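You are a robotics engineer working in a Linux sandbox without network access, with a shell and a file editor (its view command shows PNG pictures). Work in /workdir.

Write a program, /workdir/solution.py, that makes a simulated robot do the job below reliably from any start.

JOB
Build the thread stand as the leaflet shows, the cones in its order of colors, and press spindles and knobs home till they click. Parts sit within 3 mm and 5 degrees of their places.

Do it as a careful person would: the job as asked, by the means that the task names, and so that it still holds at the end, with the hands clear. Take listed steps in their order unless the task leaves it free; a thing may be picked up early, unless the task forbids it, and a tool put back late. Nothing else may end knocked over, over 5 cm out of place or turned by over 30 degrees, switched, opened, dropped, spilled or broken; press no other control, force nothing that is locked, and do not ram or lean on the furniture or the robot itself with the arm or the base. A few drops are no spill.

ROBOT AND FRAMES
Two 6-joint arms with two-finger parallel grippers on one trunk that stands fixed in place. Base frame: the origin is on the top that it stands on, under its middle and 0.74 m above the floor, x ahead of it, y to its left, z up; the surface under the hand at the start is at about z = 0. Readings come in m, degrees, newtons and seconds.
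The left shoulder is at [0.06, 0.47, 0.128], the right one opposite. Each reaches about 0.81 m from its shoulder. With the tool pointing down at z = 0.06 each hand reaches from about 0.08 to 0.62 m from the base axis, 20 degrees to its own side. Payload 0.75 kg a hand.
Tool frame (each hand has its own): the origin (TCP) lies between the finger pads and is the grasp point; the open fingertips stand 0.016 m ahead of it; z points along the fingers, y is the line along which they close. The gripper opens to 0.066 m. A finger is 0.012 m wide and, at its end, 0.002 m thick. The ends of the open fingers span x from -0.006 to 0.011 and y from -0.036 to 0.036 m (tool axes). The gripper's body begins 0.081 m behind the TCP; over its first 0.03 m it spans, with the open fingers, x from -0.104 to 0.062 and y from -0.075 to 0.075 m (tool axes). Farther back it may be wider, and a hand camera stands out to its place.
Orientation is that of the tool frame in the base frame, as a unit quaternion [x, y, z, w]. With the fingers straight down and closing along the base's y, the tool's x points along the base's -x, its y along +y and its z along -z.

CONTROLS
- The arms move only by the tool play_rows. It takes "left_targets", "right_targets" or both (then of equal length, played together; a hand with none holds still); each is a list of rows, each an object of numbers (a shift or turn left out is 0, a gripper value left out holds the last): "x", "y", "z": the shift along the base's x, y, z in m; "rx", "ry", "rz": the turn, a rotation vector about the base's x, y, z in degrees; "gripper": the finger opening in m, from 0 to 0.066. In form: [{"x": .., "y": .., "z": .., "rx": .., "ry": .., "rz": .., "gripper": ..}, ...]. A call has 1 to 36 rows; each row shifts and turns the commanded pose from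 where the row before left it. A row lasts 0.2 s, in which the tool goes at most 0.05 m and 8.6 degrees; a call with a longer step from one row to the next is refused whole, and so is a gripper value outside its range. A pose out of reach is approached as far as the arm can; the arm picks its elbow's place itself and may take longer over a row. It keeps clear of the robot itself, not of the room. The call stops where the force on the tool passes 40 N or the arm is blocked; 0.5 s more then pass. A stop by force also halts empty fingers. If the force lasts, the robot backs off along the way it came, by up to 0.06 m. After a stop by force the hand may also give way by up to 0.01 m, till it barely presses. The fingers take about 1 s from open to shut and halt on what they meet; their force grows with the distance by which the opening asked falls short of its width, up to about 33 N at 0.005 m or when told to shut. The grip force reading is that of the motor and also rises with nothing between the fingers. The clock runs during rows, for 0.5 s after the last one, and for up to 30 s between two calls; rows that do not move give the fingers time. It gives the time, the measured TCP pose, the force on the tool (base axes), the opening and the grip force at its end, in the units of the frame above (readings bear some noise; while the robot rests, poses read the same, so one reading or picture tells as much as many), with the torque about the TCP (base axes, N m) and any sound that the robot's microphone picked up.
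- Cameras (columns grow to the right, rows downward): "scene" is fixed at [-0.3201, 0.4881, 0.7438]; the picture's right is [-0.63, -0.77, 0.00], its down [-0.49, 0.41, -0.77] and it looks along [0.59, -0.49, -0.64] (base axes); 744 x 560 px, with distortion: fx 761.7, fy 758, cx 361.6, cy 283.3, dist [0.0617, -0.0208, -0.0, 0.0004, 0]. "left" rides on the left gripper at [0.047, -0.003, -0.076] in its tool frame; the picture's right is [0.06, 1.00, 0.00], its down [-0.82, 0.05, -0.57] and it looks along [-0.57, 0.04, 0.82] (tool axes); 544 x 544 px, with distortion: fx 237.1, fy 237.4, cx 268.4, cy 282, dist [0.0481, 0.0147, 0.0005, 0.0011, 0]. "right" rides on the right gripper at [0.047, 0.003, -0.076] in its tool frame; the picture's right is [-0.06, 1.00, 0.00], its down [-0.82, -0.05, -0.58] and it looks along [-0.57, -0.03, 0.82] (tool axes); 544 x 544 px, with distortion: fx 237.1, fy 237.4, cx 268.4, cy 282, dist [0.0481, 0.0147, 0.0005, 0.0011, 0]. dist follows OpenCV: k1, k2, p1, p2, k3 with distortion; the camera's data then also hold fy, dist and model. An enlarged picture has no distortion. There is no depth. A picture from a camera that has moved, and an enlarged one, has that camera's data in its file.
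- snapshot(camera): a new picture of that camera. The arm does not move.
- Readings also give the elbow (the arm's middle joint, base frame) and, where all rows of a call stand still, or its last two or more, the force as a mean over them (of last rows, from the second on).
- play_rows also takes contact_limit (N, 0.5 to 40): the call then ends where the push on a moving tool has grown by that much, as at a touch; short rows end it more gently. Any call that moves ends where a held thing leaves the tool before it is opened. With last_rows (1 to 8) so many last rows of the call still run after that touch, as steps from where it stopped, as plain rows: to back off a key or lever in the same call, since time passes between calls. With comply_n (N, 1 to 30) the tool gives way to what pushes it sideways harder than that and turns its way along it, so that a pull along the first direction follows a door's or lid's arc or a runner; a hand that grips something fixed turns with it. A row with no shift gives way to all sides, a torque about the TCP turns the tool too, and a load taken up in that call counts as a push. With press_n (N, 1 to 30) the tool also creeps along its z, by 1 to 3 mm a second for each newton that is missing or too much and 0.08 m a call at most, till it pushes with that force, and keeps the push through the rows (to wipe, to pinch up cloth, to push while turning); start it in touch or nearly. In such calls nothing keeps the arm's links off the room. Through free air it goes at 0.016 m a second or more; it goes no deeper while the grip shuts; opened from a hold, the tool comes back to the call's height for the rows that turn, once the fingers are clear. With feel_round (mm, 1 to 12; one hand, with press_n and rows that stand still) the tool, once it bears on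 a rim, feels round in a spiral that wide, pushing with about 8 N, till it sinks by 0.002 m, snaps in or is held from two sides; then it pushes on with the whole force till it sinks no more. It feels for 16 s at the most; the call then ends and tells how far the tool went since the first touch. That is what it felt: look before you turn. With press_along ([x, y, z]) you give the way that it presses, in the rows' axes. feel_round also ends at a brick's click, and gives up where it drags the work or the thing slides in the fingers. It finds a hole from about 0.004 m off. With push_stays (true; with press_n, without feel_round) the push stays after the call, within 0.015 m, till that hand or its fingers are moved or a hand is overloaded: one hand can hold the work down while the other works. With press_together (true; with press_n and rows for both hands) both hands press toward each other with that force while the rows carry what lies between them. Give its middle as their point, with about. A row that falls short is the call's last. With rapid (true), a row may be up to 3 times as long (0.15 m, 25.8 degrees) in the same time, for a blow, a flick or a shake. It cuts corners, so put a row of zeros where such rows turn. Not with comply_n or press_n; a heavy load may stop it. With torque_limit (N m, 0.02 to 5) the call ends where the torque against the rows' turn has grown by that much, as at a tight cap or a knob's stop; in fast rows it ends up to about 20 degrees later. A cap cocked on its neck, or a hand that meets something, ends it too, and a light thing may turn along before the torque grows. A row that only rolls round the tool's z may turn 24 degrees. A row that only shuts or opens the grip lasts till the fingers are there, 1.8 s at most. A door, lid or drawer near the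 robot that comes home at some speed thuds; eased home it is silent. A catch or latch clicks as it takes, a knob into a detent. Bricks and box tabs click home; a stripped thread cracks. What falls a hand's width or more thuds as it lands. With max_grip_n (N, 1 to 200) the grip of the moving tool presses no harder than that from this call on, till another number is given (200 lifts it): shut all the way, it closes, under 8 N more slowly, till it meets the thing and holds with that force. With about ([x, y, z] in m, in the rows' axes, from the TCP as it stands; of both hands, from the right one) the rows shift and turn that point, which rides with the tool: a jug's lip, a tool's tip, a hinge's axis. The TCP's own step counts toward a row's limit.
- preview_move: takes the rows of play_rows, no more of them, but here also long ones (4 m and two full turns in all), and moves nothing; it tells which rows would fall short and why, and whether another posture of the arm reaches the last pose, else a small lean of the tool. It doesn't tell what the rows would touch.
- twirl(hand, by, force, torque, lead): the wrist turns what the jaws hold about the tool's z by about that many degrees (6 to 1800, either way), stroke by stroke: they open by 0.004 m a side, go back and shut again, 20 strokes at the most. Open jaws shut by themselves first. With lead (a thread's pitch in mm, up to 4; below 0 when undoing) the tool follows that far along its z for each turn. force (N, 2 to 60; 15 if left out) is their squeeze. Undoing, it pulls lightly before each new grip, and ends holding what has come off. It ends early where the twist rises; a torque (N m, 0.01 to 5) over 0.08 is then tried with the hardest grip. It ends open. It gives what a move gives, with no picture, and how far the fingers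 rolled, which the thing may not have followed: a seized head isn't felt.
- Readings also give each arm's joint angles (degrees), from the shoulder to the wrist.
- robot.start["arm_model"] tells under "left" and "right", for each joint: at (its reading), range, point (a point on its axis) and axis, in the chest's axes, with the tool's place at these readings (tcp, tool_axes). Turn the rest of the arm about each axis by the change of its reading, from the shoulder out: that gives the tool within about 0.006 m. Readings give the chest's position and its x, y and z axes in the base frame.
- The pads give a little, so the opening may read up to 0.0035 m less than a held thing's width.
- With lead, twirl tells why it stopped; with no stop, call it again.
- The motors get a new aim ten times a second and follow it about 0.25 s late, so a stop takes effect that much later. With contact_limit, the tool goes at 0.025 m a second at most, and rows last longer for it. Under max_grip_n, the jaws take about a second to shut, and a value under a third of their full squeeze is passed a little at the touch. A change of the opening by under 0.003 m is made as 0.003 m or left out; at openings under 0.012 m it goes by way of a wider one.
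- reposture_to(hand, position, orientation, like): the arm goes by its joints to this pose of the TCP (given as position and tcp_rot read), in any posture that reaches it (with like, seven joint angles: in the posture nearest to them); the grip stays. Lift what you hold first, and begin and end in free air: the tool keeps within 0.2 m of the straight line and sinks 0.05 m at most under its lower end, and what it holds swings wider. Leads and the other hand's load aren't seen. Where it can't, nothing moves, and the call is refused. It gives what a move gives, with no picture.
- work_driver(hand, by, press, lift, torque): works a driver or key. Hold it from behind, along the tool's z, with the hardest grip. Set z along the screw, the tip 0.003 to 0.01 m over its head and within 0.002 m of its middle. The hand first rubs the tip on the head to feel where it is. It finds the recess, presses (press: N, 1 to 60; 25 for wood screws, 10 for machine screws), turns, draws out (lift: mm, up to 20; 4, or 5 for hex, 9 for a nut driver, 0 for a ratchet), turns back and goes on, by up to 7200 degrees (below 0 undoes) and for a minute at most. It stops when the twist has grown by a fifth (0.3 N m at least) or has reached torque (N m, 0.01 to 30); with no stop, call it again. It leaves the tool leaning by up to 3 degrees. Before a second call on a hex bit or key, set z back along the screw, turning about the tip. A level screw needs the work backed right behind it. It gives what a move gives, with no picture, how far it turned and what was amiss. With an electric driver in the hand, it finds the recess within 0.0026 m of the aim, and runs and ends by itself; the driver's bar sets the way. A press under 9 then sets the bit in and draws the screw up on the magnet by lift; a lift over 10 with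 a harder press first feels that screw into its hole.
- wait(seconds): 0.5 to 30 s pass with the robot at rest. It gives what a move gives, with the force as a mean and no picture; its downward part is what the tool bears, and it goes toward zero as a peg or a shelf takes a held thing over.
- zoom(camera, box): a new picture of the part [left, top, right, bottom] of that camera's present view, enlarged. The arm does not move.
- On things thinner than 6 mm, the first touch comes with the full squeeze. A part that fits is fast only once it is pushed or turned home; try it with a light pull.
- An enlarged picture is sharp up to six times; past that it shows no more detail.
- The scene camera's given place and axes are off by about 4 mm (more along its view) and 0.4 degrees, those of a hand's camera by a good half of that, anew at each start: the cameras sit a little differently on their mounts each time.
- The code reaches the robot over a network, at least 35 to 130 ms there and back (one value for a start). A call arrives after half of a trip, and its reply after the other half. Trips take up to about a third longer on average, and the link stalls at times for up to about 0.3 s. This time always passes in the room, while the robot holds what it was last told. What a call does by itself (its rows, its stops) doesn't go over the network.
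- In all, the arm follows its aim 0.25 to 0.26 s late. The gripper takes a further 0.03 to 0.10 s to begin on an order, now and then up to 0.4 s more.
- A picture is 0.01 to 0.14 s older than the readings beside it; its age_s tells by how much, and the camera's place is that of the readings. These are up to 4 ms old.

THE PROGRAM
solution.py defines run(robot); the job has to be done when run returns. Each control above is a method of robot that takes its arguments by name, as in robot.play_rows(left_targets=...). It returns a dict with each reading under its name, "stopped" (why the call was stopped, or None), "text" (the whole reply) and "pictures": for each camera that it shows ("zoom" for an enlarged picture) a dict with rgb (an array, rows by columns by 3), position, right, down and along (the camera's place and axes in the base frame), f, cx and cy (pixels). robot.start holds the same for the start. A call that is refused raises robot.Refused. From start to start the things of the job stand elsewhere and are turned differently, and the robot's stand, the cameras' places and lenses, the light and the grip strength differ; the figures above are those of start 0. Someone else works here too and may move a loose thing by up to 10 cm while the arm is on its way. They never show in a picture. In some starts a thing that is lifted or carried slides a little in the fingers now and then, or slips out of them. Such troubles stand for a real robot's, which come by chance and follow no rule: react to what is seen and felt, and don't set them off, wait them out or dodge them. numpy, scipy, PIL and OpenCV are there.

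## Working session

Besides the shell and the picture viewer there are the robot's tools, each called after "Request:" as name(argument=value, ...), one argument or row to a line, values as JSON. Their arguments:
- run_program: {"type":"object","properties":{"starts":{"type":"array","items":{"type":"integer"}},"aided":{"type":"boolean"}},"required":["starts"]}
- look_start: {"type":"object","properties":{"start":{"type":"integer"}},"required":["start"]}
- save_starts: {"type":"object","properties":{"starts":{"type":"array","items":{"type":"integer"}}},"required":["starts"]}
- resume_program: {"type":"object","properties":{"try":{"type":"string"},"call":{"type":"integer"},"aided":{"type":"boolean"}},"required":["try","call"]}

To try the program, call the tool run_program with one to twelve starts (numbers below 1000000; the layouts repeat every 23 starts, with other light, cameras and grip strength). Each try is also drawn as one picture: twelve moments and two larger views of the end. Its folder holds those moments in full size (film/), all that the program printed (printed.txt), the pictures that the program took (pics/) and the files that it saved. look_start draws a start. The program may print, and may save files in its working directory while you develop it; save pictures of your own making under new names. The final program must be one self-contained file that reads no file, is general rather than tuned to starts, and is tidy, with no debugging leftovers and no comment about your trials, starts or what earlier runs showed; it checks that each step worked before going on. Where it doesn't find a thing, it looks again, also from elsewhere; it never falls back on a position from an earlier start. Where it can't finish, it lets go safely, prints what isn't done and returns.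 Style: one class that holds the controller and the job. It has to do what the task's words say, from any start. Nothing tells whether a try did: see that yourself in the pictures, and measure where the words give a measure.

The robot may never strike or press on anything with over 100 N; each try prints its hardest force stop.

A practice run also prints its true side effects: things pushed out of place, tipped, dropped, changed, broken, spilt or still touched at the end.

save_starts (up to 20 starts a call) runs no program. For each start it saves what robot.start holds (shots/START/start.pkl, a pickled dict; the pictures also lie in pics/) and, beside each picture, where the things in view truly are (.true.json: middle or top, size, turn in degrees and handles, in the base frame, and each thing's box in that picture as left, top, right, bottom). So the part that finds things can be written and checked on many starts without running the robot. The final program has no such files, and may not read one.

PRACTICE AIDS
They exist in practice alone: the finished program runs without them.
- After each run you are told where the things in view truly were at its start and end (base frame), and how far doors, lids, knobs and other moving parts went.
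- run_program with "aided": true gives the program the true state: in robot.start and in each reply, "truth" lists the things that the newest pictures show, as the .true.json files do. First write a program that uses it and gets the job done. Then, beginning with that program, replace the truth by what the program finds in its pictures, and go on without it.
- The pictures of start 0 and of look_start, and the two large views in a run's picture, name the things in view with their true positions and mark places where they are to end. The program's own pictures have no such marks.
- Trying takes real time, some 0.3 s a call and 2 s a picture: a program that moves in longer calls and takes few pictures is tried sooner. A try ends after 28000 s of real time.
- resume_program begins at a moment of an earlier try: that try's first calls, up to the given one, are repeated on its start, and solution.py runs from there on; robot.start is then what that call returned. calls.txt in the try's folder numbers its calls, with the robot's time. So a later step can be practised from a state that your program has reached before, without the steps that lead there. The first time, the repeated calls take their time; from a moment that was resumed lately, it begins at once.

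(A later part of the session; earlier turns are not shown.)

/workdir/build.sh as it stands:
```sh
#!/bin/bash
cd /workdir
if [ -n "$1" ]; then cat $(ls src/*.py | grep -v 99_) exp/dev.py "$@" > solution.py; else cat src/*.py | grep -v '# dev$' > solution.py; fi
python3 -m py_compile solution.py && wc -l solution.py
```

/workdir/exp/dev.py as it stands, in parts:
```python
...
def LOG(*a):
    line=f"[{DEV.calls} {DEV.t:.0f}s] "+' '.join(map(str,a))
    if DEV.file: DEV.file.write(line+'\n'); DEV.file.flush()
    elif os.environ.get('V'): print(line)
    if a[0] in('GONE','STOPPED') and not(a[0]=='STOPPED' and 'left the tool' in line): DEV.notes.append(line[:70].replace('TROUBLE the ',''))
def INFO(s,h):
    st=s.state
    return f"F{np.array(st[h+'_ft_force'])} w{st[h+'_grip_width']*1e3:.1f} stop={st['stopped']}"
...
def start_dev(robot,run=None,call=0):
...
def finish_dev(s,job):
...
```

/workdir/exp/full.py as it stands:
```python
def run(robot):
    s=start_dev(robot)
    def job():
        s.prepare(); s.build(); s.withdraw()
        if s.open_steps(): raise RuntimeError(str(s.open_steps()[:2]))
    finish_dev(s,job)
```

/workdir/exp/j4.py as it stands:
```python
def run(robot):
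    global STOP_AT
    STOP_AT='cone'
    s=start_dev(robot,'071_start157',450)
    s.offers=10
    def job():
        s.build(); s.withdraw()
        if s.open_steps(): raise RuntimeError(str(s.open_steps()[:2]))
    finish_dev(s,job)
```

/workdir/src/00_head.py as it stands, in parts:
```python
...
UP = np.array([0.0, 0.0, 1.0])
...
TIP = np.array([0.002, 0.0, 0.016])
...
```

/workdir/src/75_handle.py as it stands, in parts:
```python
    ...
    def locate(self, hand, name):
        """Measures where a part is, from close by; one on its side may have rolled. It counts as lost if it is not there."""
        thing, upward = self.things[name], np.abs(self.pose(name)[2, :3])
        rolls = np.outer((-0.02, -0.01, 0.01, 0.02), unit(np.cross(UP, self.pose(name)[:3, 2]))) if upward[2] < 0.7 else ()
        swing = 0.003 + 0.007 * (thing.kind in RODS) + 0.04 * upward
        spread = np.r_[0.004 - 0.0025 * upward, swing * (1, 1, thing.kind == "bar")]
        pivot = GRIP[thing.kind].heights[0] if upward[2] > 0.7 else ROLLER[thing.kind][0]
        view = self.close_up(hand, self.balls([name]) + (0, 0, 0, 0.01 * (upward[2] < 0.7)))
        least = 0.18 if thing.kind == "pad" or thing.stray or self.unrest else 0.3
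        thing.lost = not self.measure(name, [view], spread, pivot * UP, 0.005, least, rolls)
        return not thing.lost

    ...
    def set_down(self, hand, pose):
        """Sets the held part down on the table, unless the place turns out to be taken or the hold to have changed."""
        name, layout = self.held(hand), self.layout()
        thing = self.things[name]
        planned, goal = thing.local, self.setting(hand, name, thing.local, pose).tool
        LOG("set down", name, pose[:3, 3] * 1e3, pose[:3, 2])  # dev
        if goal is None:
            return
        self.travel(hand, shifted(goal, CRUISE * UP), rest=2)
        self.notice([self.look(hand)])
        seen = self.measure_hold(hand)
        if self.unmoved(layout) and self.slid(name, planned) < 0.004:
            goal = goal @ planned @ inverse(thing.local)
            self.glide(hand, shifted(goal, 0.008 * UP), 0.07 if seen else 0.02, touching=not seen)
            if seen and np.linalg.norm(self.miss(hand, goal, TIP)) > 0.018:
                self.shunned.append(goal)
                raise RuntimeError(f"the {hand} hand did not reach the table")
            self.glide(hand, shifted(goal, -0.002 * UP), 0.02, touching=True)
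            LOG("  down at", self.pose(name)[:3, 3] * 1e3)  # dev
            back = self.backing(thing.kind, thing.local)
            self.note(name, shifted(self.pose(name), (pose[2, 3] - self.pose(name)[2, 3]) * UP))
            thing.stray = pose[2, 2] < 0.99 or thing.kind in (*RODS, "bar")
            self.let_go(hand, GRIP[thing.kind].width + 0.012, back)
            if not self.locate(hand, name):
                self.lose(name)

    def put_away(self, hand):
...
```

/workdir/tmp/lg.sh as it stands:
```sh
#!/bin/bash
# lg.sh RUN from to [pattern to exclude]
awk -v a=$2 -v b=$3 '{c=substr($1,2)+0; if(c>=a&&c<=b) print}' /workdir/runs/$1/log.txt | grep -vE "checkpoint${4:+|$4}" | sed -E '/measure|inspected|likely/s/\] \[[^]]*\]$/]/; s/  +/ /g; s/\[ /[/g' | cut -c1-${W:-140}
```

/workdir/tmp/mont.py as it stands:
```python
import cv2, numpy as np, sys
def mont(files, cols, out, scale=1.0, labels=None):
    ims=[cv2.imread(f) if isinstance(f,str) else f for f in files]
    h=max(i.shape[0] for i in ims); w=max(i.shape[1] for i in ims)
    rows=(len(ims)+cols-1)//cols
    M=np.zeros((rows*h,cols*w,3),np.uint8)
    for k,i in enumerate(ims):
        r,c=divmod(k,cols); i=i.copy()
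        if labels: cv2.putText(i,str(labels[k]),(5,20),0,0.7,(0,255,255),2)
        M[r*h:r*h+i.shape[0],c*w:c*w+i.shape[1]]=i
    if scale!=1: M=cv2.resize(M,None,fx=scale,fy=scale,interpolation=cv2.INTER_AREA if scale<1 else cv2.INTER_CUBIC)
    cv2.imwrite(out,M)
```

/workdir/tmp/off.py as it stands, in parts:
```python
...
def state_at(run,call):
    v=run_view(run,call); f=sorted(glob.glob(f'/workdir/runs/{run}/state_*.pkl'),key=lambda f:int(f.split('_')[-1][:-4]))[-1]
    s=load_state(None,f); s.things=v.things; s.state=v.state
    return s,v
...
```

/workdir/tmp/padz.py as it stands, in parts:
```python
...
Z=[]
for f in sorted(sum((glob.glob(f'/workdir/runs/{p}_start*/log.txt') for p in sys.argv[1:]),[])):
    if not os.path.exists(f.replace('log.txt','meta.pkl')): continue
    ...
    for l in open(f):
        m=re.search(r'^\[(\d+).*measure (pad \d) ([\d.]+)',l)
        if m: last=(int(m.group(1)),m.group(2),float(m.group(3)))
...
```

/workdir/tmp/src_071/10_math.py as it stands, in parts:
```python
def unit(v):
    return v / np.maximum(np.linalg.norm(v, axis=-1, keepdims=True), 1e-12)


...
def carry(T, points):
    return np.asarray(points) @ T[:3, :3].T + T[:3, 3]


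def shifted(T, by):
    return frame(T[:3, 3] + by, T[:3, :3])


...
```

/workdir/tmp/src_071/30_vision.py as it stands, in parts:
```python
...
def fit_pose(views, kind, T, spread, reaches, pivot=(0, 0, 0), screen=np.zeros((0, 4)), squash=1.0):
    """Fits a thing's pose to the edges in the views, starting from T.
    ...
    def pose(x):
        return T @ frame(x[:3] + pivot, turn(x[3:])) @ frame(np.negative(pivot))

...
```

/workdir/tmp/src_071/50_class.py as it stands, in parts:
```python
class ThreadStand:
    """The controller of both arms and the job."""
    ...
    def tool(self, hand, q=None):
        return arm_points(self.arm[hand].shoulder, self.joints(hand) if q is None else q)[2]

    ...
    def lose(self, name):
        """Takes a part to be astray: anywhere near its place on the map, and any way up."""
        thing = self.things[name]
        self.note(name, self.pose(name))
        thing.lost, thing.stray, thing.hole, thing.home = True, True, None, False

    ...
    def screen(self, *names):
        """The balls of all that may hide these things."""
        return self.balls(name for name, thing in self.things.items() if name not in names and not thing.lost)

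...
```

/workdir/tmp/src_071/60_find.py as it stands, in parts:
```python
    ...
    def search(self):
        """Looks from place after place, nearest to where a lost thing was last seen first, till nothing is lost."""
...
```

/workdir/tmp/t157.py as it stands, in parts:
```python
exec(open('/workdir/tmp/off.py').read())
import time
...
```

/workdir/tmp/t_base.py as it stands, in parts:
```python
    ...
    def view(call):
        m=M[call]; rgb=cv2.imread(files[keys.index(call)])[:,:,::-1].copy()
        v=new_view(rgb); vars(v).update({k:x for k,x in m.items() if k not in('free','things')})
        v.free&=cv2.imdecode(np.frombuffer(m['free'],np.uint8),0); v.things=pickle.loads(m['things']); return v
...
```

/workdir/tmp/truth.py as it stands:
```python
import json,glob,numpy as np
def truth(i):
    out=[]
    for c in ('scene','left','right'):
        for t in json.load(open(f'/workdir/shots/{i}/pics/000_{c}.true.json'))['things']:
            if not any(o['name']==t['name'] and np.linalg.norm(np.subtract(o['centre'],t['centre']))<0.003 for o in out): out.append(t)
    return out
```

```bash
cd /workdir && W=170 tmp/lg.sh 072_start157 450 800 'steer|checkpoint|likely|inspected|measure base|measure spindle|stopped' | head -70
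```

```text
[656 1062s] pick pad 4 right lean 125 cost 20.5 stop [47.13 -210. 21.38] [0.57 0. -0.82] gape 0.055 [0. 0. 40.]
[658 1082s] measure pad 4 0.54 45 [0.63 0.23 -0.26] [44.57 0.2 ]
[661 1085s] measure pad 4 0.54 45 [0.09 -0.05 -0.21] [44.6 0.5]
[665 1089s] at grasp [-0.14 -0.6 -0.07]
[668 1093s] pinch 43.8 2.0
[668 1093s] width 43.8 2.0
[670 1096s] hold pad 4 0.69 47 moved [0.1 0.18 0.97] [0.77 -0.26 1.05] w 43.6
[670 1096s] set down pad 4 [47.13 -210. 21.38] [0.57 0. -0.82]
[673 1101s] hold pad 4 0.73 51 moved [-0.08 0.02 0.05] [-0.09 -0.19 -0.11] w 43.6
[675 1105s] down at [46.91 -211.42 18.24]
[678 1108s] measure pad 4 0.2 17 [0.78 0.63 -1.93] [32.47 0.8 ]
[678 1108s] pick pad 4 right lean 0 cost 0.9 gape 0.064 [0. 0. 40.]
[680 1116s] measure pad 4 0.24 30 [3.44 -1.06 -2.38] [-32.73 0.03]
[683 1119s] measure pad 4 0.23 29 [0.45 0.86 -6.5 ] [-32.31 -0.98]
[684 1119s] pick pad 4 right lean 0 cost 0.8 gape 0.064 [0. 0. 40.]
[686 1122s] measure pad 4 0.24 31 [2.09 0.6 -1.15] [-32.09 -1.8 ]
[689 1125s] measure pad 4 0.28 35 [0.2 -0.66 -2.49] [-32.01 -1.66]
[696 1132s] at grasp [-2.75 0.31 1.71]
[699 1136s] pinch 45.6 8.1
[699 1136s] width 45.6 8.1
[701 1138s] hold pad 4 0.72 72 moved [-12.04 0.09 8.93] [35.82 -0.68 13.41] w 44.2
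[701 1138s] mate pad 4 1 cost 0.8 0
[705 1151s] hold pad 4 unseen
[705 1151s] TROUBLE the pad 4 is not seen in the fingers
[707 1154s] hold pad 4 unseen
[731 1194s] pick pad 4 right lean 0 cost 0.6 gape 0.064 [0. 0. 40.]
[733 1199s] measure pad 4 0.57 72 [-0.12 -0.16 -0.31] [-0.62 3.89]
[736 1201s] measure pad 4 0.51 64 [0.01 -0.09 -0.31] [-0.73 3.77]
[739 1204s] at grasp [-0.38 0.63 0.02]
[742 1208s] pinch 44.4 1.2
[742 1208s] width 44.4 1.2
[744 1210s] hold pad 4 0.53 60 moved [-1.1 0.05 0.41] [4.12 -0.52 0.15] w 44.2
[744 1210s] mate pad 4 1 cost 1.4 0
[747 1215s] hold pad 4 0.55 63 moved [0.18 0.27 -0.13] [-0.81 -1.2 -0.04] w 44.2
[758 1227s] hold pad 4 0.59 68 moved [-0.11 0.07 -0.03] [0.94 -0.72 0.08] w 44.2
[760 1229s] hold pad 4 0.58 66 moved [-0.1 -0.05 -0.09] [1.82 0.08 0.16] w 44.2
[762 1230s] hold pad 4 0.54 61 moved [-0.33 -0.07 -0.17] [4.68 0.11 0.7 ] w 44.2
[762 1230s] try [0. -0.4 0.8] [-0.2 -1.2 -1.9] [-0.1 -0.6 -3.6] [0. -0.7 -4.6] lag [0.3]
[763 1234s] lowered [-0.24 -1.35 -1.43] F[-0.1 -4.5 4.1] w44.2 stop=None
[766 1238s] measure pad 4 0.66 66 [0.24 0.92 0.19] [0.01 -0.12]
[769 1246s] GAVE UP: [('fit', 'cone', 1), ('fit', 'cone', 2)]
```

```bash
cd /workdir && python3 - <<'E'
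def sub(f,a,b):
    s=open(f).read(); assert s.count(a)==1,(f,a,s.count(a)); open(f,'w').write(s.replace(a,b))
sub('src/75_handle.py','''            if not self.locate(hand, name):
                self.lose(name)
''','''            if (thing.kind == "pad" and thing.stray) or not self.locate(hand, name):
                self.lose(name)
''')
E
sed -i "s/'071_start157',450/'071_start157',380/" exp/j4.py && ./build.sh exp/j4.py
```

```text
2115 solution.py
```

Request:
resume_program(
  try="071_start157",
  call=380,
)

```text
start 157: the program ran to its end; ended at 676 s after 19 calls; force stops 0; side effects: none; picture: runs/073_start157/film.png
truly, at the start (base frame, m): thread stand base middle [0.131, 0.05, 0.011], turned 89.0 degrees; felt pad middle [0.076, -0.258, 0.005], turned 23.0 degrees; embroidery cone middle [0.28, 0.19, 0.035], turned 12.0 degrees; felt pad middle [0.349, -0.12, 0.005], turned -83.0 degrees; embroidery cone middle [0.352, 0.325, 0.035], turned -163.0 degrees; embroidery cone middle [0.274, -0.272, 0.035], turned -155.0 degrees; felt pad middle [0.436, -0.283, 0.005], turned -10.0 degrees; embroidery cone middle [0.292, -0.027, 0.035], turned -112.0 degrees; thread guide bar middle [0.4, 0.086, 0.017], turned -92.0 degrees; guide post middle [0.274, 0.428, 0.091], turned -105.0 degrees; guide post middle [0.251, 0.341, 0.091], turned -105.0 degrees; spindle middle [0.232, 0.439, 0.053], turned -105.0 degrees; spindle middle [0.22, 0.396, 0.053], turned -105.0 degrees; spindle middle [0.208, 0.352, 0.053], turned -105.0 degrees; spindle middle [0.263, 0.384, 0.053], turned -105.0 degrees; post knob middle [0.368, -0.207, 0.01], turned -3.0 degrees
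truly, at the end (base frame, m): thread stand base middle [0.131, 0.05, 0.011], turned 89.0 degrees; felt pad middle [0.126, 0.082, 0.026], turned -125.0 degrees; embroidery cone middle [0.28, 0.19, 0.035], turned 12.0 degrees; felt pad middle [0.126, 0.143, 0.026], turned 173.0 degrees; embroidery cone middle [0.352, 0.325, 0.035], turned -163.0 degrees; felt pad middle [0.124, -0.043, 0.026], turned -69.0 degrees; embroidery cone middle [0.274, -0.272, 0.035], turned -155.0 degrees; felt pad middle [0.125, 0.019, 0.026], turned 46.0 degrees; embroidery cone middle [0.292, -0.027, 0.035], turned -112.0 degrees; thread guide bar middle [0.4, 0.086, 0.017], turned -92.0 degrees; guide post middle [0.273, 0.427, 0.091], turned -105.0 degrees; guide post middle [0.249, 0.34, 0.091], turned -105.0 degrees; spindle middle [0.125, 0.019, 0.054], turned -177.0 degrees; spindle middle [0.125, 0.081, 0.054], turned -178.0 degrees; spindle middle [0.124, -0.043, 0.054], turned -178.0 degrees; spindle middle [0.126, 0.143, 0.054], turned 132.0 degrees

GAVE UP: [('fit', 'cone', 1), ('fit', 'cone', 2)] calls 399 cpu 1
```

```bash
cd /workdir && sed -i "s/'071_start157',380/'071_start157',417/; s/s.offers=10/s.offers=0/" exp/j4.py && ./build.sh exp/j4.py
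```

```text
2115 solution.py
```

Request:
resume_program(
  try="071_start157",
  call=417,
)

```text
start 157: the program ran to its end; ended at 758 s after 46 calls; force stops 0; side effects: none; picture: runs/074_start157/film.png
truly, at the start (base frame, m): thread stand base middle [0.131, 0.05, 0.011], turned 89.0 degrees; felt pad middle [0.076, -0.258, 0.005], turned 23.0 degrees; embroidery cone middle [0.28, 0.19, 0.035], turned 12.0 degrees; felt pad middle [0.349, -0.12, 0.005], turned -83.0 degrees; embroidery cone middle [0.352, 0.325, 0.035], turned -163.0 degrees; embroidery cone middle [0.274, -0.272, 0.035], turned -155.0 degrees; felt pad middle [0.436, -0.283, 0.005], turned -10.0 degrees; embroidery cone middle [0.292, -0.027, 0.035], turned -112.0 degrees; thread guide bar middle [0.4, 0.086, 0.017], turned -92.0 degrees; guide post middle [0.274, 0.428, 0.091], turned -105.0 degrees; guide post middle [0.251, 0.341, 0.091], turned -105.0 degrees; spindle middle [0.232, 0.439, 0.053], turned -105.0 degrees; spindle middle [0.22, 0.396, 0.053], turned -105.0 degrees; spindle middle [0.208, 0.352, 0.053], turned -105.0 degrees; spindle middle [0.263, 0.384, 0.053], turned -105.0 degrees; post knob middle [0.368, -0.207, 0.01], turned -3.0 degrees
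truly, at the end (base frame, m): thread stand base middle [0.131, 0.05, 0.011], turned 89.0 degrees; felt pad middle [0.126, 0.082, 0.026], turned -125.0 degrees; embroidery cone middle [0.28, 0.19, 0.035], turned 12.0 degrees; felt pad middle [0.126, 0.143, 0.026], turned 173.0 degrees; embroidery cone middle [0.352, 0.325, 0.035], turned -163.0 degrees; felt pad middle [0.125, -0.042, 0.026], turned -130.0 degrees; embroidery cone middle [0.274, -0.272, 0.035], turned -155.0 degrees; felt pad middle [0.125, 0.019, 0.026], turned 46.0 degrees; embroidery cone middle [0.292, -0.027, 0.035], turned -112.0 degrees; thread guide bar middle [0.4, 0.086, 0.017], turned -92.0 degrees; guide post middle [0.273, 0.427, 0.091], turned -105.0 degrees; guide post middle [0.249, 0.34, 0.091], turned -105.0 degrees; spindle middle [0.125, 0.019, 0.054], turned -177.0 degrees; spindle middle [0.125, 0.081, 0.054], turned -178.0 degrees; spindle middle [0.124, -0.043, 0.054], turned -178.0 degrees; spindle middle [0.126, 0.143, 0.054], turned 132.0 degrees

GAVE UP: [('fit', 'cone', 1), ('fit', 'cone', 2)] calls 463 cpu 4
```

```bash
cd /workdir && W=170 tmp/lg.sh 074_start157 417 800 'steer|checkpoint|likely|inspected|measure base|measure spindle|stopped' | head -50
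```

```text
[417 0s] set down pad 4 [300. -130. 0.] [0. 0. 1.]
[420 700s] hold pad 4 0.34 38 moved [0.01 0.12 0.52] [-1.01 -0.05 -0.29] w 44.4
[422 706s] down at [300.21 -129.05 0.18]
[425 709s] measure pad 4 0.7 71 [-1.18 3.96 -0.49] [-0.3 -0.14]
[425 709s] pick pad 4 right lean 0 cost 0.5 gape 0.064 [0. 0. 40.]
[427 712s] measure pad 4 0.73 93 [0.07 0.15 -0.14] [-0.31 -0.16]
[430 715s] measure pad 4 0.68 86 [-0.05 -0.03 0.23] [-0.31 -0.15]
[434 719s] at grasp [-0.19 0.24 -0.1 ]
[437 722s] pinch 44.8 0.2
[437 722s] width 44.8 0.2
[439 725s] hold pad 4 0.61 67 moved [-0.64 0.23 0.32] [0.35 -0.02 0. ] w 44.8
[439 725s] mate pad 4 1 cost 0.5 0
[442 730s] hold pad 4 0.61 66 moved [-0.17 -0.07 0.23] [0.38 0.09 0. ] w 44.8
[454 742s] hold pad 4 0.67 73 moved [0.06 0.11 -0.14] [-0.04 -0.37 0. ] w 44.8
[456 743s] hold pad 4 0.68 77 moved [-0.51 0.03 -0.39] [5.76 -0.61 0.38] w 44.8
[456 743s] try [0. 0.4 3.1] [-0.5 0.1 -1.9] [-0.4 -1.2 -3.8] lag [0.5]
[457 748s] lowered [0.33 0.21 -0.56] F[1.4 2.2 4. ] w44.8 stop=None
[460 750s] measure pad 4 0.69 71 [0.18 1.05 0.02] [-0.03 -0.08]
[463 758s] GAVE UP: [('fit', 'cone', 1), ('fit', 'cone', 2)]
```

```bash
cd /workdir && sed -n '334,343p' runs/071_start160/calls.txt | cut -c1-400; ls runs/071_start160 | grep -v state_; ls runs/065_start147; grep -n -i "limit\|Trying" runs/065_start147/printed.txt | cut -c1-200
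```

```text
334 554.1 s zoom
335 555.3 s play_rows
336 556.9 s play_rows
337 558.0 s play_rows
338 559.2 s play_rows
339 560.4 s play_rows
340 561.8 s play_rows
341 565.0 s play_rows
342 565.1 s zoom
343 565.2 s zoom
calls.txt
film
film.png
log.txt
meta.pkl
pics
printed.txt
solution.py
calls.txt
film
film.png
pics
printed.txt
solution.py
1:Trying again: the pad 2 is not seen where it was.
2:Trying again: the pad 2 is not seen where it was.
```

```bash
cd /workdir && cat > exp/j5.py <<'E'
class Cut(Exception): pass
def run(robot):
    s=start_dev(robot,'071_start160',328)
    s.offers=10
    d=ThreadStand.drive
    def drive(s,hand,path,**k):
        a=s.tool(hand)[:3,3]; w=s.tool(hand,path[-1])[:3,3]
        try: return d(s,hand,path,**k)
        finally: LOG('drive',len(path),'want',(w-a)*1e3,'got',(s.tool(hand)[:3,3]-a)*1e3,'tip z',round(carry(s.tool(hand),TIP)[2]*1e3,1),INFO(s,hand))
    ThreadStand.drive=drive
    def mate(*a): raise Cut('cut')
    ThreadStand.mate=mate
    finish_dev(s,s.build)
E
./build.sh exp/j5.py
```

```text
2119 solution.py
```

Request:
resume_program(
  try="071_start160",
  call=328,
)

```text
start 160: the program ran to its end; ended at 564 s after 14 calls; force stops 0; side effects: ts pad1 is still touched; picture: runs/075_start160/film.png
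truly, at the start (base frame, m): thread stand base middle [0.196, 0.039, 0.011], turned 117.0 degrees; felt pad middle [0.286, -0.424, 0.005], turned 7.0 degrees; embroidery cone middle [0.379, 0.067, 0.035], turned 136.0 degrees; felt pad middle [0.129, -0.297, 0.005], turned 38.0 degrees; embroidery cone middle [0.406, 0.279, 0.035], turned 120.0 degrees; felt pad middle [0.297, -0.34, 0.005], turned -60.0 degrees; embroidery cone middle [0.094, -0.174, 0.035], turned 75.0 degrees; felt pad middle [0.426, -0.211, 0.005], turned -119.0 degrees; embroidery cone middle [0.122, 0.309, 0.035], turned -76.0 degrees; thread guide bar middle [0.454, 0.001, 0.017], turned -88.0 degrees; guide post middle [0.299, 0.354, 0.091], turned -73.0 degrees; guide post middle [0.326, 0.268, 0.091], turned -73.0 degrees; spindle middle [0.257, 0.34, 0.053], turned -73.0 degrees; spindle middle [0.27, 0.297, 0.053], turned -73.0 degrees; spindle middle [0.284, 0.254, 0.053], turned -73.0 degrees; spindle middle [0.312, 0.311, 0.053], turned -73.0 degrees
truly, at the end (base frame, m): thread stand base middle [0.196, 0.039, 0.011], turned 117.0 degrees; felt pad middle [0.177, 0.063, 0.026], turned -50.0 degrees; embroidery cone middle [0.379, 0.067, 0.035], turned 136.0 degrees; felt pad middle [0.129, -0.298, 0.045], turned 38.0 degrees; embroidery cone middle [0.406, 0.279, 0.035], turned 120.0 degrees; felt pad middle [0.148, 0.119, 0.026], turned -157.0 degrees; embroidery cone middle [0.094, -0.174, 0.035], turned 75.0 degrees; felt pad middle [0.204, 0.008, 0.026], turned -24.0 degrees; embroidery cone middle [0.122, 0.309, 0.035], turned -76.0 degrees; thread guide bar middle [0.454, 0.001, 0.017], turned -88.0 degrees; guide post middle [0.297, 0.353, 0.091], turned -72.0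 degrees; guide post middle [0.325, 0.268, 0.091], turned -72.0 degrees; spindle middle [0.232, -0.047, 0.054], turned -124.0 degrees; spindle middle [0.176, 0.064, 0.054], turned 15.0 degrees; spindle middle [0.204, 0.008, 0.054], turned -163.0 degrees; spindle middle [0.148, 0.119, 0.054], turned -105.0 degrees

cut calls 342 cpu 1
```

```bash
cd /workdir && W=170 tmp/lg.sh 075_start160 328 800 'steer|checkpoint|likely|inspected|measure base|measure spindle|stopped' | head -50
```

```text
[328 0s] pick pad 3 right lean 0 cost 0.7 gape 0.064 [0. 0. 40.]
[329 551s] drive 19 want [-73.6 -300.31 57.17] got [-73.56 -300.53 57.11] tip z 93.9 F[-0.8 1.1 3.5] w64.6 stop=None
[330 551s] measure pad 3 0.39 49 [1.23 1.57 -1.83] [0.02 0. ]
[332 554s] drive 5 want [1.2 1.79 -73.53] got [1.37 1.46 -72.77] tip z 21.2 F[0.8 1.2 3.8] w64.6 stop=None
[333 554s] measure pad 3 0.77 95 [0.25 -0.98 1.49] [-0.05 0. ]
[335 555s] drive 1 want [-0.15 -0.34 -3.03] got [-0.1 -0.76 -3.3 ] tip z 17.9 F[-0.1 -2.3 2.5] w64.6 stop=None
[336 557s] drive 2 want [0.16 0.11 -15.97] got [-0.7 -0.38 -15.38] tip z 2.5 F[-1.1 2.2 3.4] w64.6 stop=None
[337 558s] drive 1 want [0.83 0.42 0. ] got [0.94 -0.26 -0.19] tip z 2.3 F[0.1 -0.8 -0.8] w64.6 stop=None
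[337 558s] at grasp [0.17 -0.75 0.4 ]
[340 561s] pinch 44.8 1.4
[340 561s] width 44.8 1.4
[341 564s] drive 5 want [-0. 0. 40.] got [-0.9 -1.32 39.56] tip z 42.1 F[0.5 -1.4 -6.8] w44.8 stop=None
[342 564s] hold pad 3 0.72 79 moved [-0.34 0.21 0.6 ] [0.3 0.31 -0. ] w 44.8
[342 564s] cut
```

```bash
cd /workdir && cat > tmp/padfit.py <<'E'
exec(open('/workdir/tmp/off.py').read())
rows=[]
for f in sorted(sum((glob.glob(f'/workdir/runs/{p}_start*/log.txt') for p in sys.argv[1:]),[])):
    run=f.split('/')[-2]
    if not os.path.exists(f.replace('log.txt','meta.pkl')): continue
    pick=False
    for l in open(f):
        if '] pick' in l: pick=True
        if 'at grasp' in l: pick=False
        m=re.search(r'^\[(\d+).*measure (pad \d) ([\d.]+)',l)
        if m and pick and 0.05<float(m.group(3))<0.5:
            call,n=int(m.group(1)),m.group(2)
            s,v=state_at(run,call); T=s.pose(n)
            if T[2,2]<0.99: continue
            upward=np.abs(T[2,:3]); swing=0.003+0.04*upward; spread=np.r_[0.004-0.0025*upward,swing*(1,1,0)]
            sight=unit(T[:3,3]-v.pose[:3,3]); flat=unit(sight*(1,1,0))
            out=[]
            for sh in (0,0.0025*sight,-0.0025*sight,0.003*flat,-0.003*flat,0.003*UP,-0.003*UP):
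                fit=fit_pose([v],'pad',shifted(T,sh),spread,(0.005,0.0025,0.001,0.0005),0.005*UP,s.screen(n))
                out.append((fit.share,fit.pose[2,3]*1e3))
            print(run[-3:],call,' '.join(f'{a:.2f}/{b:+.1f}' for a,b in out),'<<' if max(a for a,b in out)>out[0][0]+0.15 else '')
E
python3 tmp/padfit.py 063 071 | head -70
```

```text
133 301 0.48/-0.1 0.46/-0.2 0.48/-0.1 0.49/-0.1 0.48/-0.1 0.47/-0.1 0.47/-0.3 
134 257 0.32/-0.6 0.31/-2.9 0.33/+0.5 0.33/-0.4 0.32/-0.6 0.33/+0.6 0.30/-3.7 
134 324 0.35/-0.1 0.30/-3.6 0.37/+0.5 0.66/-0.4 0.66/-0.4 0.36/+0.6 0.65/-0.5 <<
137 257 0.31/-2.8 0.34/-2.9 0.54/+1.0 0.33/-2.8 0.53/+1.0 0.54/+1.1 0.34/-3.0 <<
137 260 0.31/-2.4 0.33/-2.5 0.31/-2.4 0.32/-2.4 0.32/-2.4 0.30/-2.4 0.33/-2.5 
137 284 0.48/-0.0 0.49/-0.2 0.47/+0.2 0.49/-0.0 0.49/-0.0 0.48/+0.2 0.49/-0.3 
137 308 0.46/+0.7 0.47/+0.7 0.46/+0.8 0.46/+0.7 0.46/+0.7 0.46/+0.8 0.47/+0.7 
137 356 0.37/-3.4 0.37/-3.5 0.50/-0.6 0.39/-3.4 0.38/-3.4 0.50/-0.5 0.39/-3.5 
137 359 0.27/-2.1 0.27/-3.1 0.34/-0.5 0.28/-2.2 0.28/-2.1 0.36/-0.3 0.37/-5.0 
139 310 0.34/-0.9 0.40/-3.5 0.35/+0.7 0.34/-0.8 0.34/-0.9 0.35/+0.8 0.38/-3.8 
139 339 0.30/-1.7 0.41/-4.3 0.38/+0.7 0.32/-0.7 0.30/-0.7 0.37/+0.8 0.41/-4.3 
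141 286 0.49/-0.1 0.50/-0.2 0.48/-0.1 0.49/-0.1 0.49/-0.1 0.48/-0.0 0.50/-0.2 
141 289 0.40/-0.3 0.37/-0.7 0.40/+0.0 0.41/-0.1 0.41/-0.1 0.40/+0.0 0.37/-0.7 
141 321 0.41/+0.5 0.39/-0.2 0.44/+0.5 0.43/+0.5 0.42/+0.5 0.42/+0.5 0.44/-0.1 
142 236 0.35/-2.1 0.36/-3.1 0.76/+0.6 0.36/-2.2 0.34/-2.1 0.54/+0.4 0.36/-3.2 <<
143 262 0.48/-3.1 0.46/-3.1 0.48/-3.1 0.48/-3.1 0.48/-3.1 0.46/-3.1 0.48/-3.2 
143 299 0.41/-4.8 0.40/-4.9 0.41/-4.8 0.40/-4.9 0.40/-4.8 0.40/-4.8 0.40/-4.9 
143 329 0.23/-3.3 0.26/-4.1 0.19/-0.9 0.24/-3.1 0.23/-3.3 0.18/-1.4 0.26/-4.2 
143 334 0.25/-2.8 0.21/-3.7 0.17/+0.1 0.23/-2.7 0.20/-2.4 0.21/+1.7 0.22/-3.9 
143 339 0.19/-2.9 0.23/-4.0 0.19/-0.2 0.22/-3.3 0.17/-3.1 0.20/+1.0 0.22/-4.2 
143 342 0.25/-3.4 0.23/-5.7 0.23/-3.0 0.25/-3.6 0.25/-3.5 0.22/-2.7 0.28/-7.3 
143 347 0.25/-3.0 0.23/-4.5 0.24/-2.2 0.25/-3.0 0.25/-3.0 0.22/-2.1 0.23/-4.9 
143 350 0.22/-3.5 0.19/-4.5 0.17/-2.3 0.22/-3.4 0.21/-3.5 0.18/-1.0 0.21/-5.2 
143 353 0.23/-3.7 0.20/-4.8 0.23/-2.7 0.23/-3.8 0.23/-3.7 0.22/-2.8 0.23/-7.8 
143 364 0.25/-3.2 0.21/-4.4 0.25/-2.9 0.24/-3.3 0.26/-3.2 0.25/-2.7 0.24/-7.4 
143 367 0.26/-3.5 0.23/-7.4 0.25/-3.2 0.27/-3.5 0.27/-3.5 0.24/-3.0 0.23/-7.6 
143 372 0.26/-3.2 0.23/-5.1 0.25/-2.9 0.25/-3.2 0.26/-3.1 0.26/-2.7 0.24/-5.2 
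143 375 0.24/-3.4 0.21/-5.3 0.25/-2.9 0.23/-3.5 0.23/-3.4 0.24/-2.7 0.22/-5.5 
143 378 0.26/-6.1 0.29/-7.3 0.25/-3.2 0.27/-6.1 0.26/-6.2 0.25/-3.1 0.29/-7.4 
143 381 0.27/-3.7 0.37/-4.7 0.25/-3.4 0.27/-3.7 0.26/-3.6 0.25/-3.1 0.26/-5.0 
143 384 0.24/-3.8 0.28/-7.5 0.23/-2.7 0.24/-3.9 0.24/-3.9 0.23/-2.7 0.25/-6.8 
143 387 0.24/-3.7 0.22/-5.0 0.24/-3.3 0.24/-3.7 0.23/-3.6 0.23/-3.3 0.27/-7.6 
143 390 0.28/-3.4 0.24/-4.7 0.29/-3.1 0.29/-3.4 0.28/-3.4 0.28/-3.0 0.25/-4.9 
143 393 0.24/-3.5 0.22/-5.3 0.24/-2.6 0.23/-3.3 0.23/-3.2 0.24/-2.5 0.27/-7.4 
143 396 0.26/-3.5 0.24/-4.6 0.30/-2.9 0.30/-3.1 0.28/-3.2 0.30/-2.8 0.28/-7.3 
143 399 0.22/-5.8 0.29/-7.4 0.21/-3.8 0.26/-6.9 0.22/-6.0 0.22/-3.7 0.28/-7.4 
143 404 0.26/-3.3 0.23/-5.3 0.26/-2.8 0.25/-3.3 0.25/-3.3 0.29/-2.7 0.23/-6.9 
143 407 0.23/-3.7 0.26/-7.3 0.26/-3.2 0.22/-3.8 0.23/-3.7 0.26/-3.1 0.24/-7.3 
143 410 0.30/-2.9 0.23/-4.7 0.28/-2.7 0.29/-3.1 0.30/-3.1 0.27/-2.6 0.25/-3.8 
143 413 0.27/-3.2 0.20/-4.8 0.26/-2.9 0.26/-3.4 0.26/-3.2 0.27/-2.9 0.23/-7.3 
157 266 0.31/-1.2 0.38/-3.9 0.39/+0.3 0.31/-1.3 0.34/-1.3 0.40/+0.4 0.38/-4.0 
159 250 0.27/-1.9 0.27/-2.7 0.38/-0.3 0.28/-1.9 0.27/-1.8 0.37/-0.3 0.27/-2.7 
159 353 0.49/-0.6 0.51/-0.6 0.50/-0.5 0.50/-0.6 0.50/-0.6 0.50/-0.5 0.51/-0.6 
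160 258 0.38/-1.7 0.35/-2.9 0.74/+0.8 0.38/-1.6 0.75/+0.7 0.74/+0.8 0.35/-3.0 <<
160 330 0.38/-1.4 0.40/-3.2 0.42/+0.6 0.38/-1.4 0.39/-1.4 0.41/+0.6 0.42/-3.5 
160 333 0.31/-2.0 0.52/-3.5 0.82/+0.2 0.32/-2.1 0.31/-2.0 0.81/+0.2 0.56/-3.5 <<
162 279 0.31/-1.5 0.36/-3.6 0.70/+0.3 0.32/-1.3 0.69/+0.2 0.37/+1.0 0.35/-3.6 <<
163 285 0.37/-2.8 0.36/-2.9 0.39/-0.5 0.35/-2.8 0.36/-2.8 0.42/-0.5 0.36/-2.9 
165 362 0.41/-0.2 0.41/-0.2 0.41/-0.1 0.41/-0.2 0.41/-0.2 0.42/-0.1 0.41/-0.2 
166 331 0.36/-2.3 0.38/-2.6 0.33/+0.7 0.36/-2.3 0.36/-2.3 0.33/+0.8 0.39/-2.7 
166 334 0.32/-3.3 0.32/-3.4 0.32/-3.2 0.29/-3.3 0.32/-3.3 0.32/-3.1 0.32/-3.5 
168 289 0.42/-0.4 0.42/-0.4 0.42/-0.3 0.41/-0.4 0.41/-0.4 0.41/-0.3 0.42/-0.5 
168 363 0.35/-0.1 0.29/-3.1 0.37/+0.3 0.35/-0.1 0.66/-0.5 0.66/-0.5 0.32/-3.8 <<
```

```bash
cd /workdir && python3 - <<'E'
def sub(f,a,b):
    s=open(f).read(); assert s.count(a)==1,(f,a,s.count(a)); open(f,'w').write(s.replace(a,b))
H='src/75_handle.py'
sub(H,'''        """Measures where a part is, from close by; one on its side may have rolled. It counts as lost if it is not there."""
''','''        """Measures where a part is, from close by; it counts as lost if it is not there.

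        One on its side may have rolled, and a pad's rims are easily taken for each other, so these are also sought a little way off."""
''')
sub(H,'''        rolls = np.outer((-0.02, -0.01, 0.01, 0.02), unit(np.cross(UP, self.pose(name)[:3, 2]))) if upward[2] < 0.7 else ()
''','')
sub(H,'''        least = 0.18 if thing.kind''','''        nearer = view.pose[:3, 3] - self.pose(name)[:3, 3]
        shifts = (0.0025 * unit(nearer), 0.003 * unit(nearer * (1, 1, 0))) if thing.kind == "pad" else ()
        if upward[2] < 0.7:
            shifts = np.outer((-0.02, -0.01, 0.01, 0.02), unit(np.cross(UP, self.pose(name)[:3, 2])))
        least = 0.18 if thing.kind''')
sub(H,"0.005, least, rolls)","0.005, least, shifts)")
E
cat > tmp/padfit2.py <<'E'
exec(open('/workdir/tmp/off.py').read())
for run,call in (('063_start134',324),('063_start137',257),('063_start137',356),('063_start142',236),('071_start160',258),('071_start160',330),('071_start160',333),('071_start162',279),('071_start168',363),('071_start166',283),('071_start166',286)):
    l=[l for l in open(f'/workdir/runs/{run}/log.txt') if l.startswith(f'[{call} ') and 'measure pad' in l][0]
    n=re.search('pad \d',l).group(0)
    s,v=state_at(run,call); s.close_up=lambda *a:v
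    print(run,call,l.split()[5],end=' '); s.locate(v.camera,n); print('      z',round(s.pose(n)[2,3]*1e3,1))
E
V=1 python3 tmp/padfit2.py 2>&1 | cut -c1-110
```

```text
/workdir/tmp/padfit2.py:4: SyntaxWarning: invalid escape sequence '\d'
  n=re.search('pad \d',l).group(0)
063_start134 324 0.35 [0 0s]   measure pad 1 0.66 84 [ 0.45  0.57 -0.65] [-0.02  0.01] [0.05 0.03 0.19]
      z -0.4
063_start137 257 0.31 [0 0s]   measure pad 1 0.54 68 [-0.09  0.42  1.28] [-0.04  0.01] [0.05 0.05 0.22]
      z 1.0
063_start137 356 0.37 [0 0s]   measure pad 2 0.37 47 [ 0.16  0.72 -1.13] [-4.1  -0.29] [0.05 0.05 0.25]
      z -3.4
063_start142 236 0.35 [0 0s]   measure pad 1 0.76 96 [0.77 0.7  1.14] [-0.05  0.01] [0.05 0.04 0.2 ]
      z 0.6
071_start160 258 0.38 [0 0s]   measure pad 1 0.75 95 [3.69 0.78 0.94] [-0.06 -0.01] [0.05 0.03 0.19]
      z 0.7
071_start160 330 0.38 [0 0s]   measure pad 3 0.38 48 [ 1.15  1.82 -1.65] [ 0.02 -0.  ] [0.04 0.05 0.31]
      z -1.4
071_start160 333 0.31 [0 0s]   measure pad 3 0.82 102 [ 0.1  -1.21  1.6 ] [-0.05 -0.  ] [0.03 0.04 0.12]
      z 0.2
071_start162 279 0.31 [0 0s]   measure pad 2 0.7 89 [0.38 1.1  0.54] [-0.02  0.01] [0.05 0.04 0.19]
      z 0.3
071_start168 363 0.35 [0 0s]   measure pad 1 0.66 84 [-0.49  1.35 -0.51] [-0.01  0.02] [0.06 0.04 0.21]
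      z -0.5
071_start166 283 0.75 [0 0s]   measure pad 3 0.75 94 [ 0.24 -0.14 -4.26] [ 0.04 -0.01] [0.05 0.03 0.2 ]
      z -4.9
071_start166 286 0.5 [0 0s]   measure pad 3 0.5 62 [-0.43  0.2  -0.14] [ 0.04 -0.01] [0.06 0.03 0.16]
      z -5.0
```

```bash
cd /workdir && ./build.sh exp/full.py && cp -r src tmp/src_076
```

```text
2117 solution.py
```

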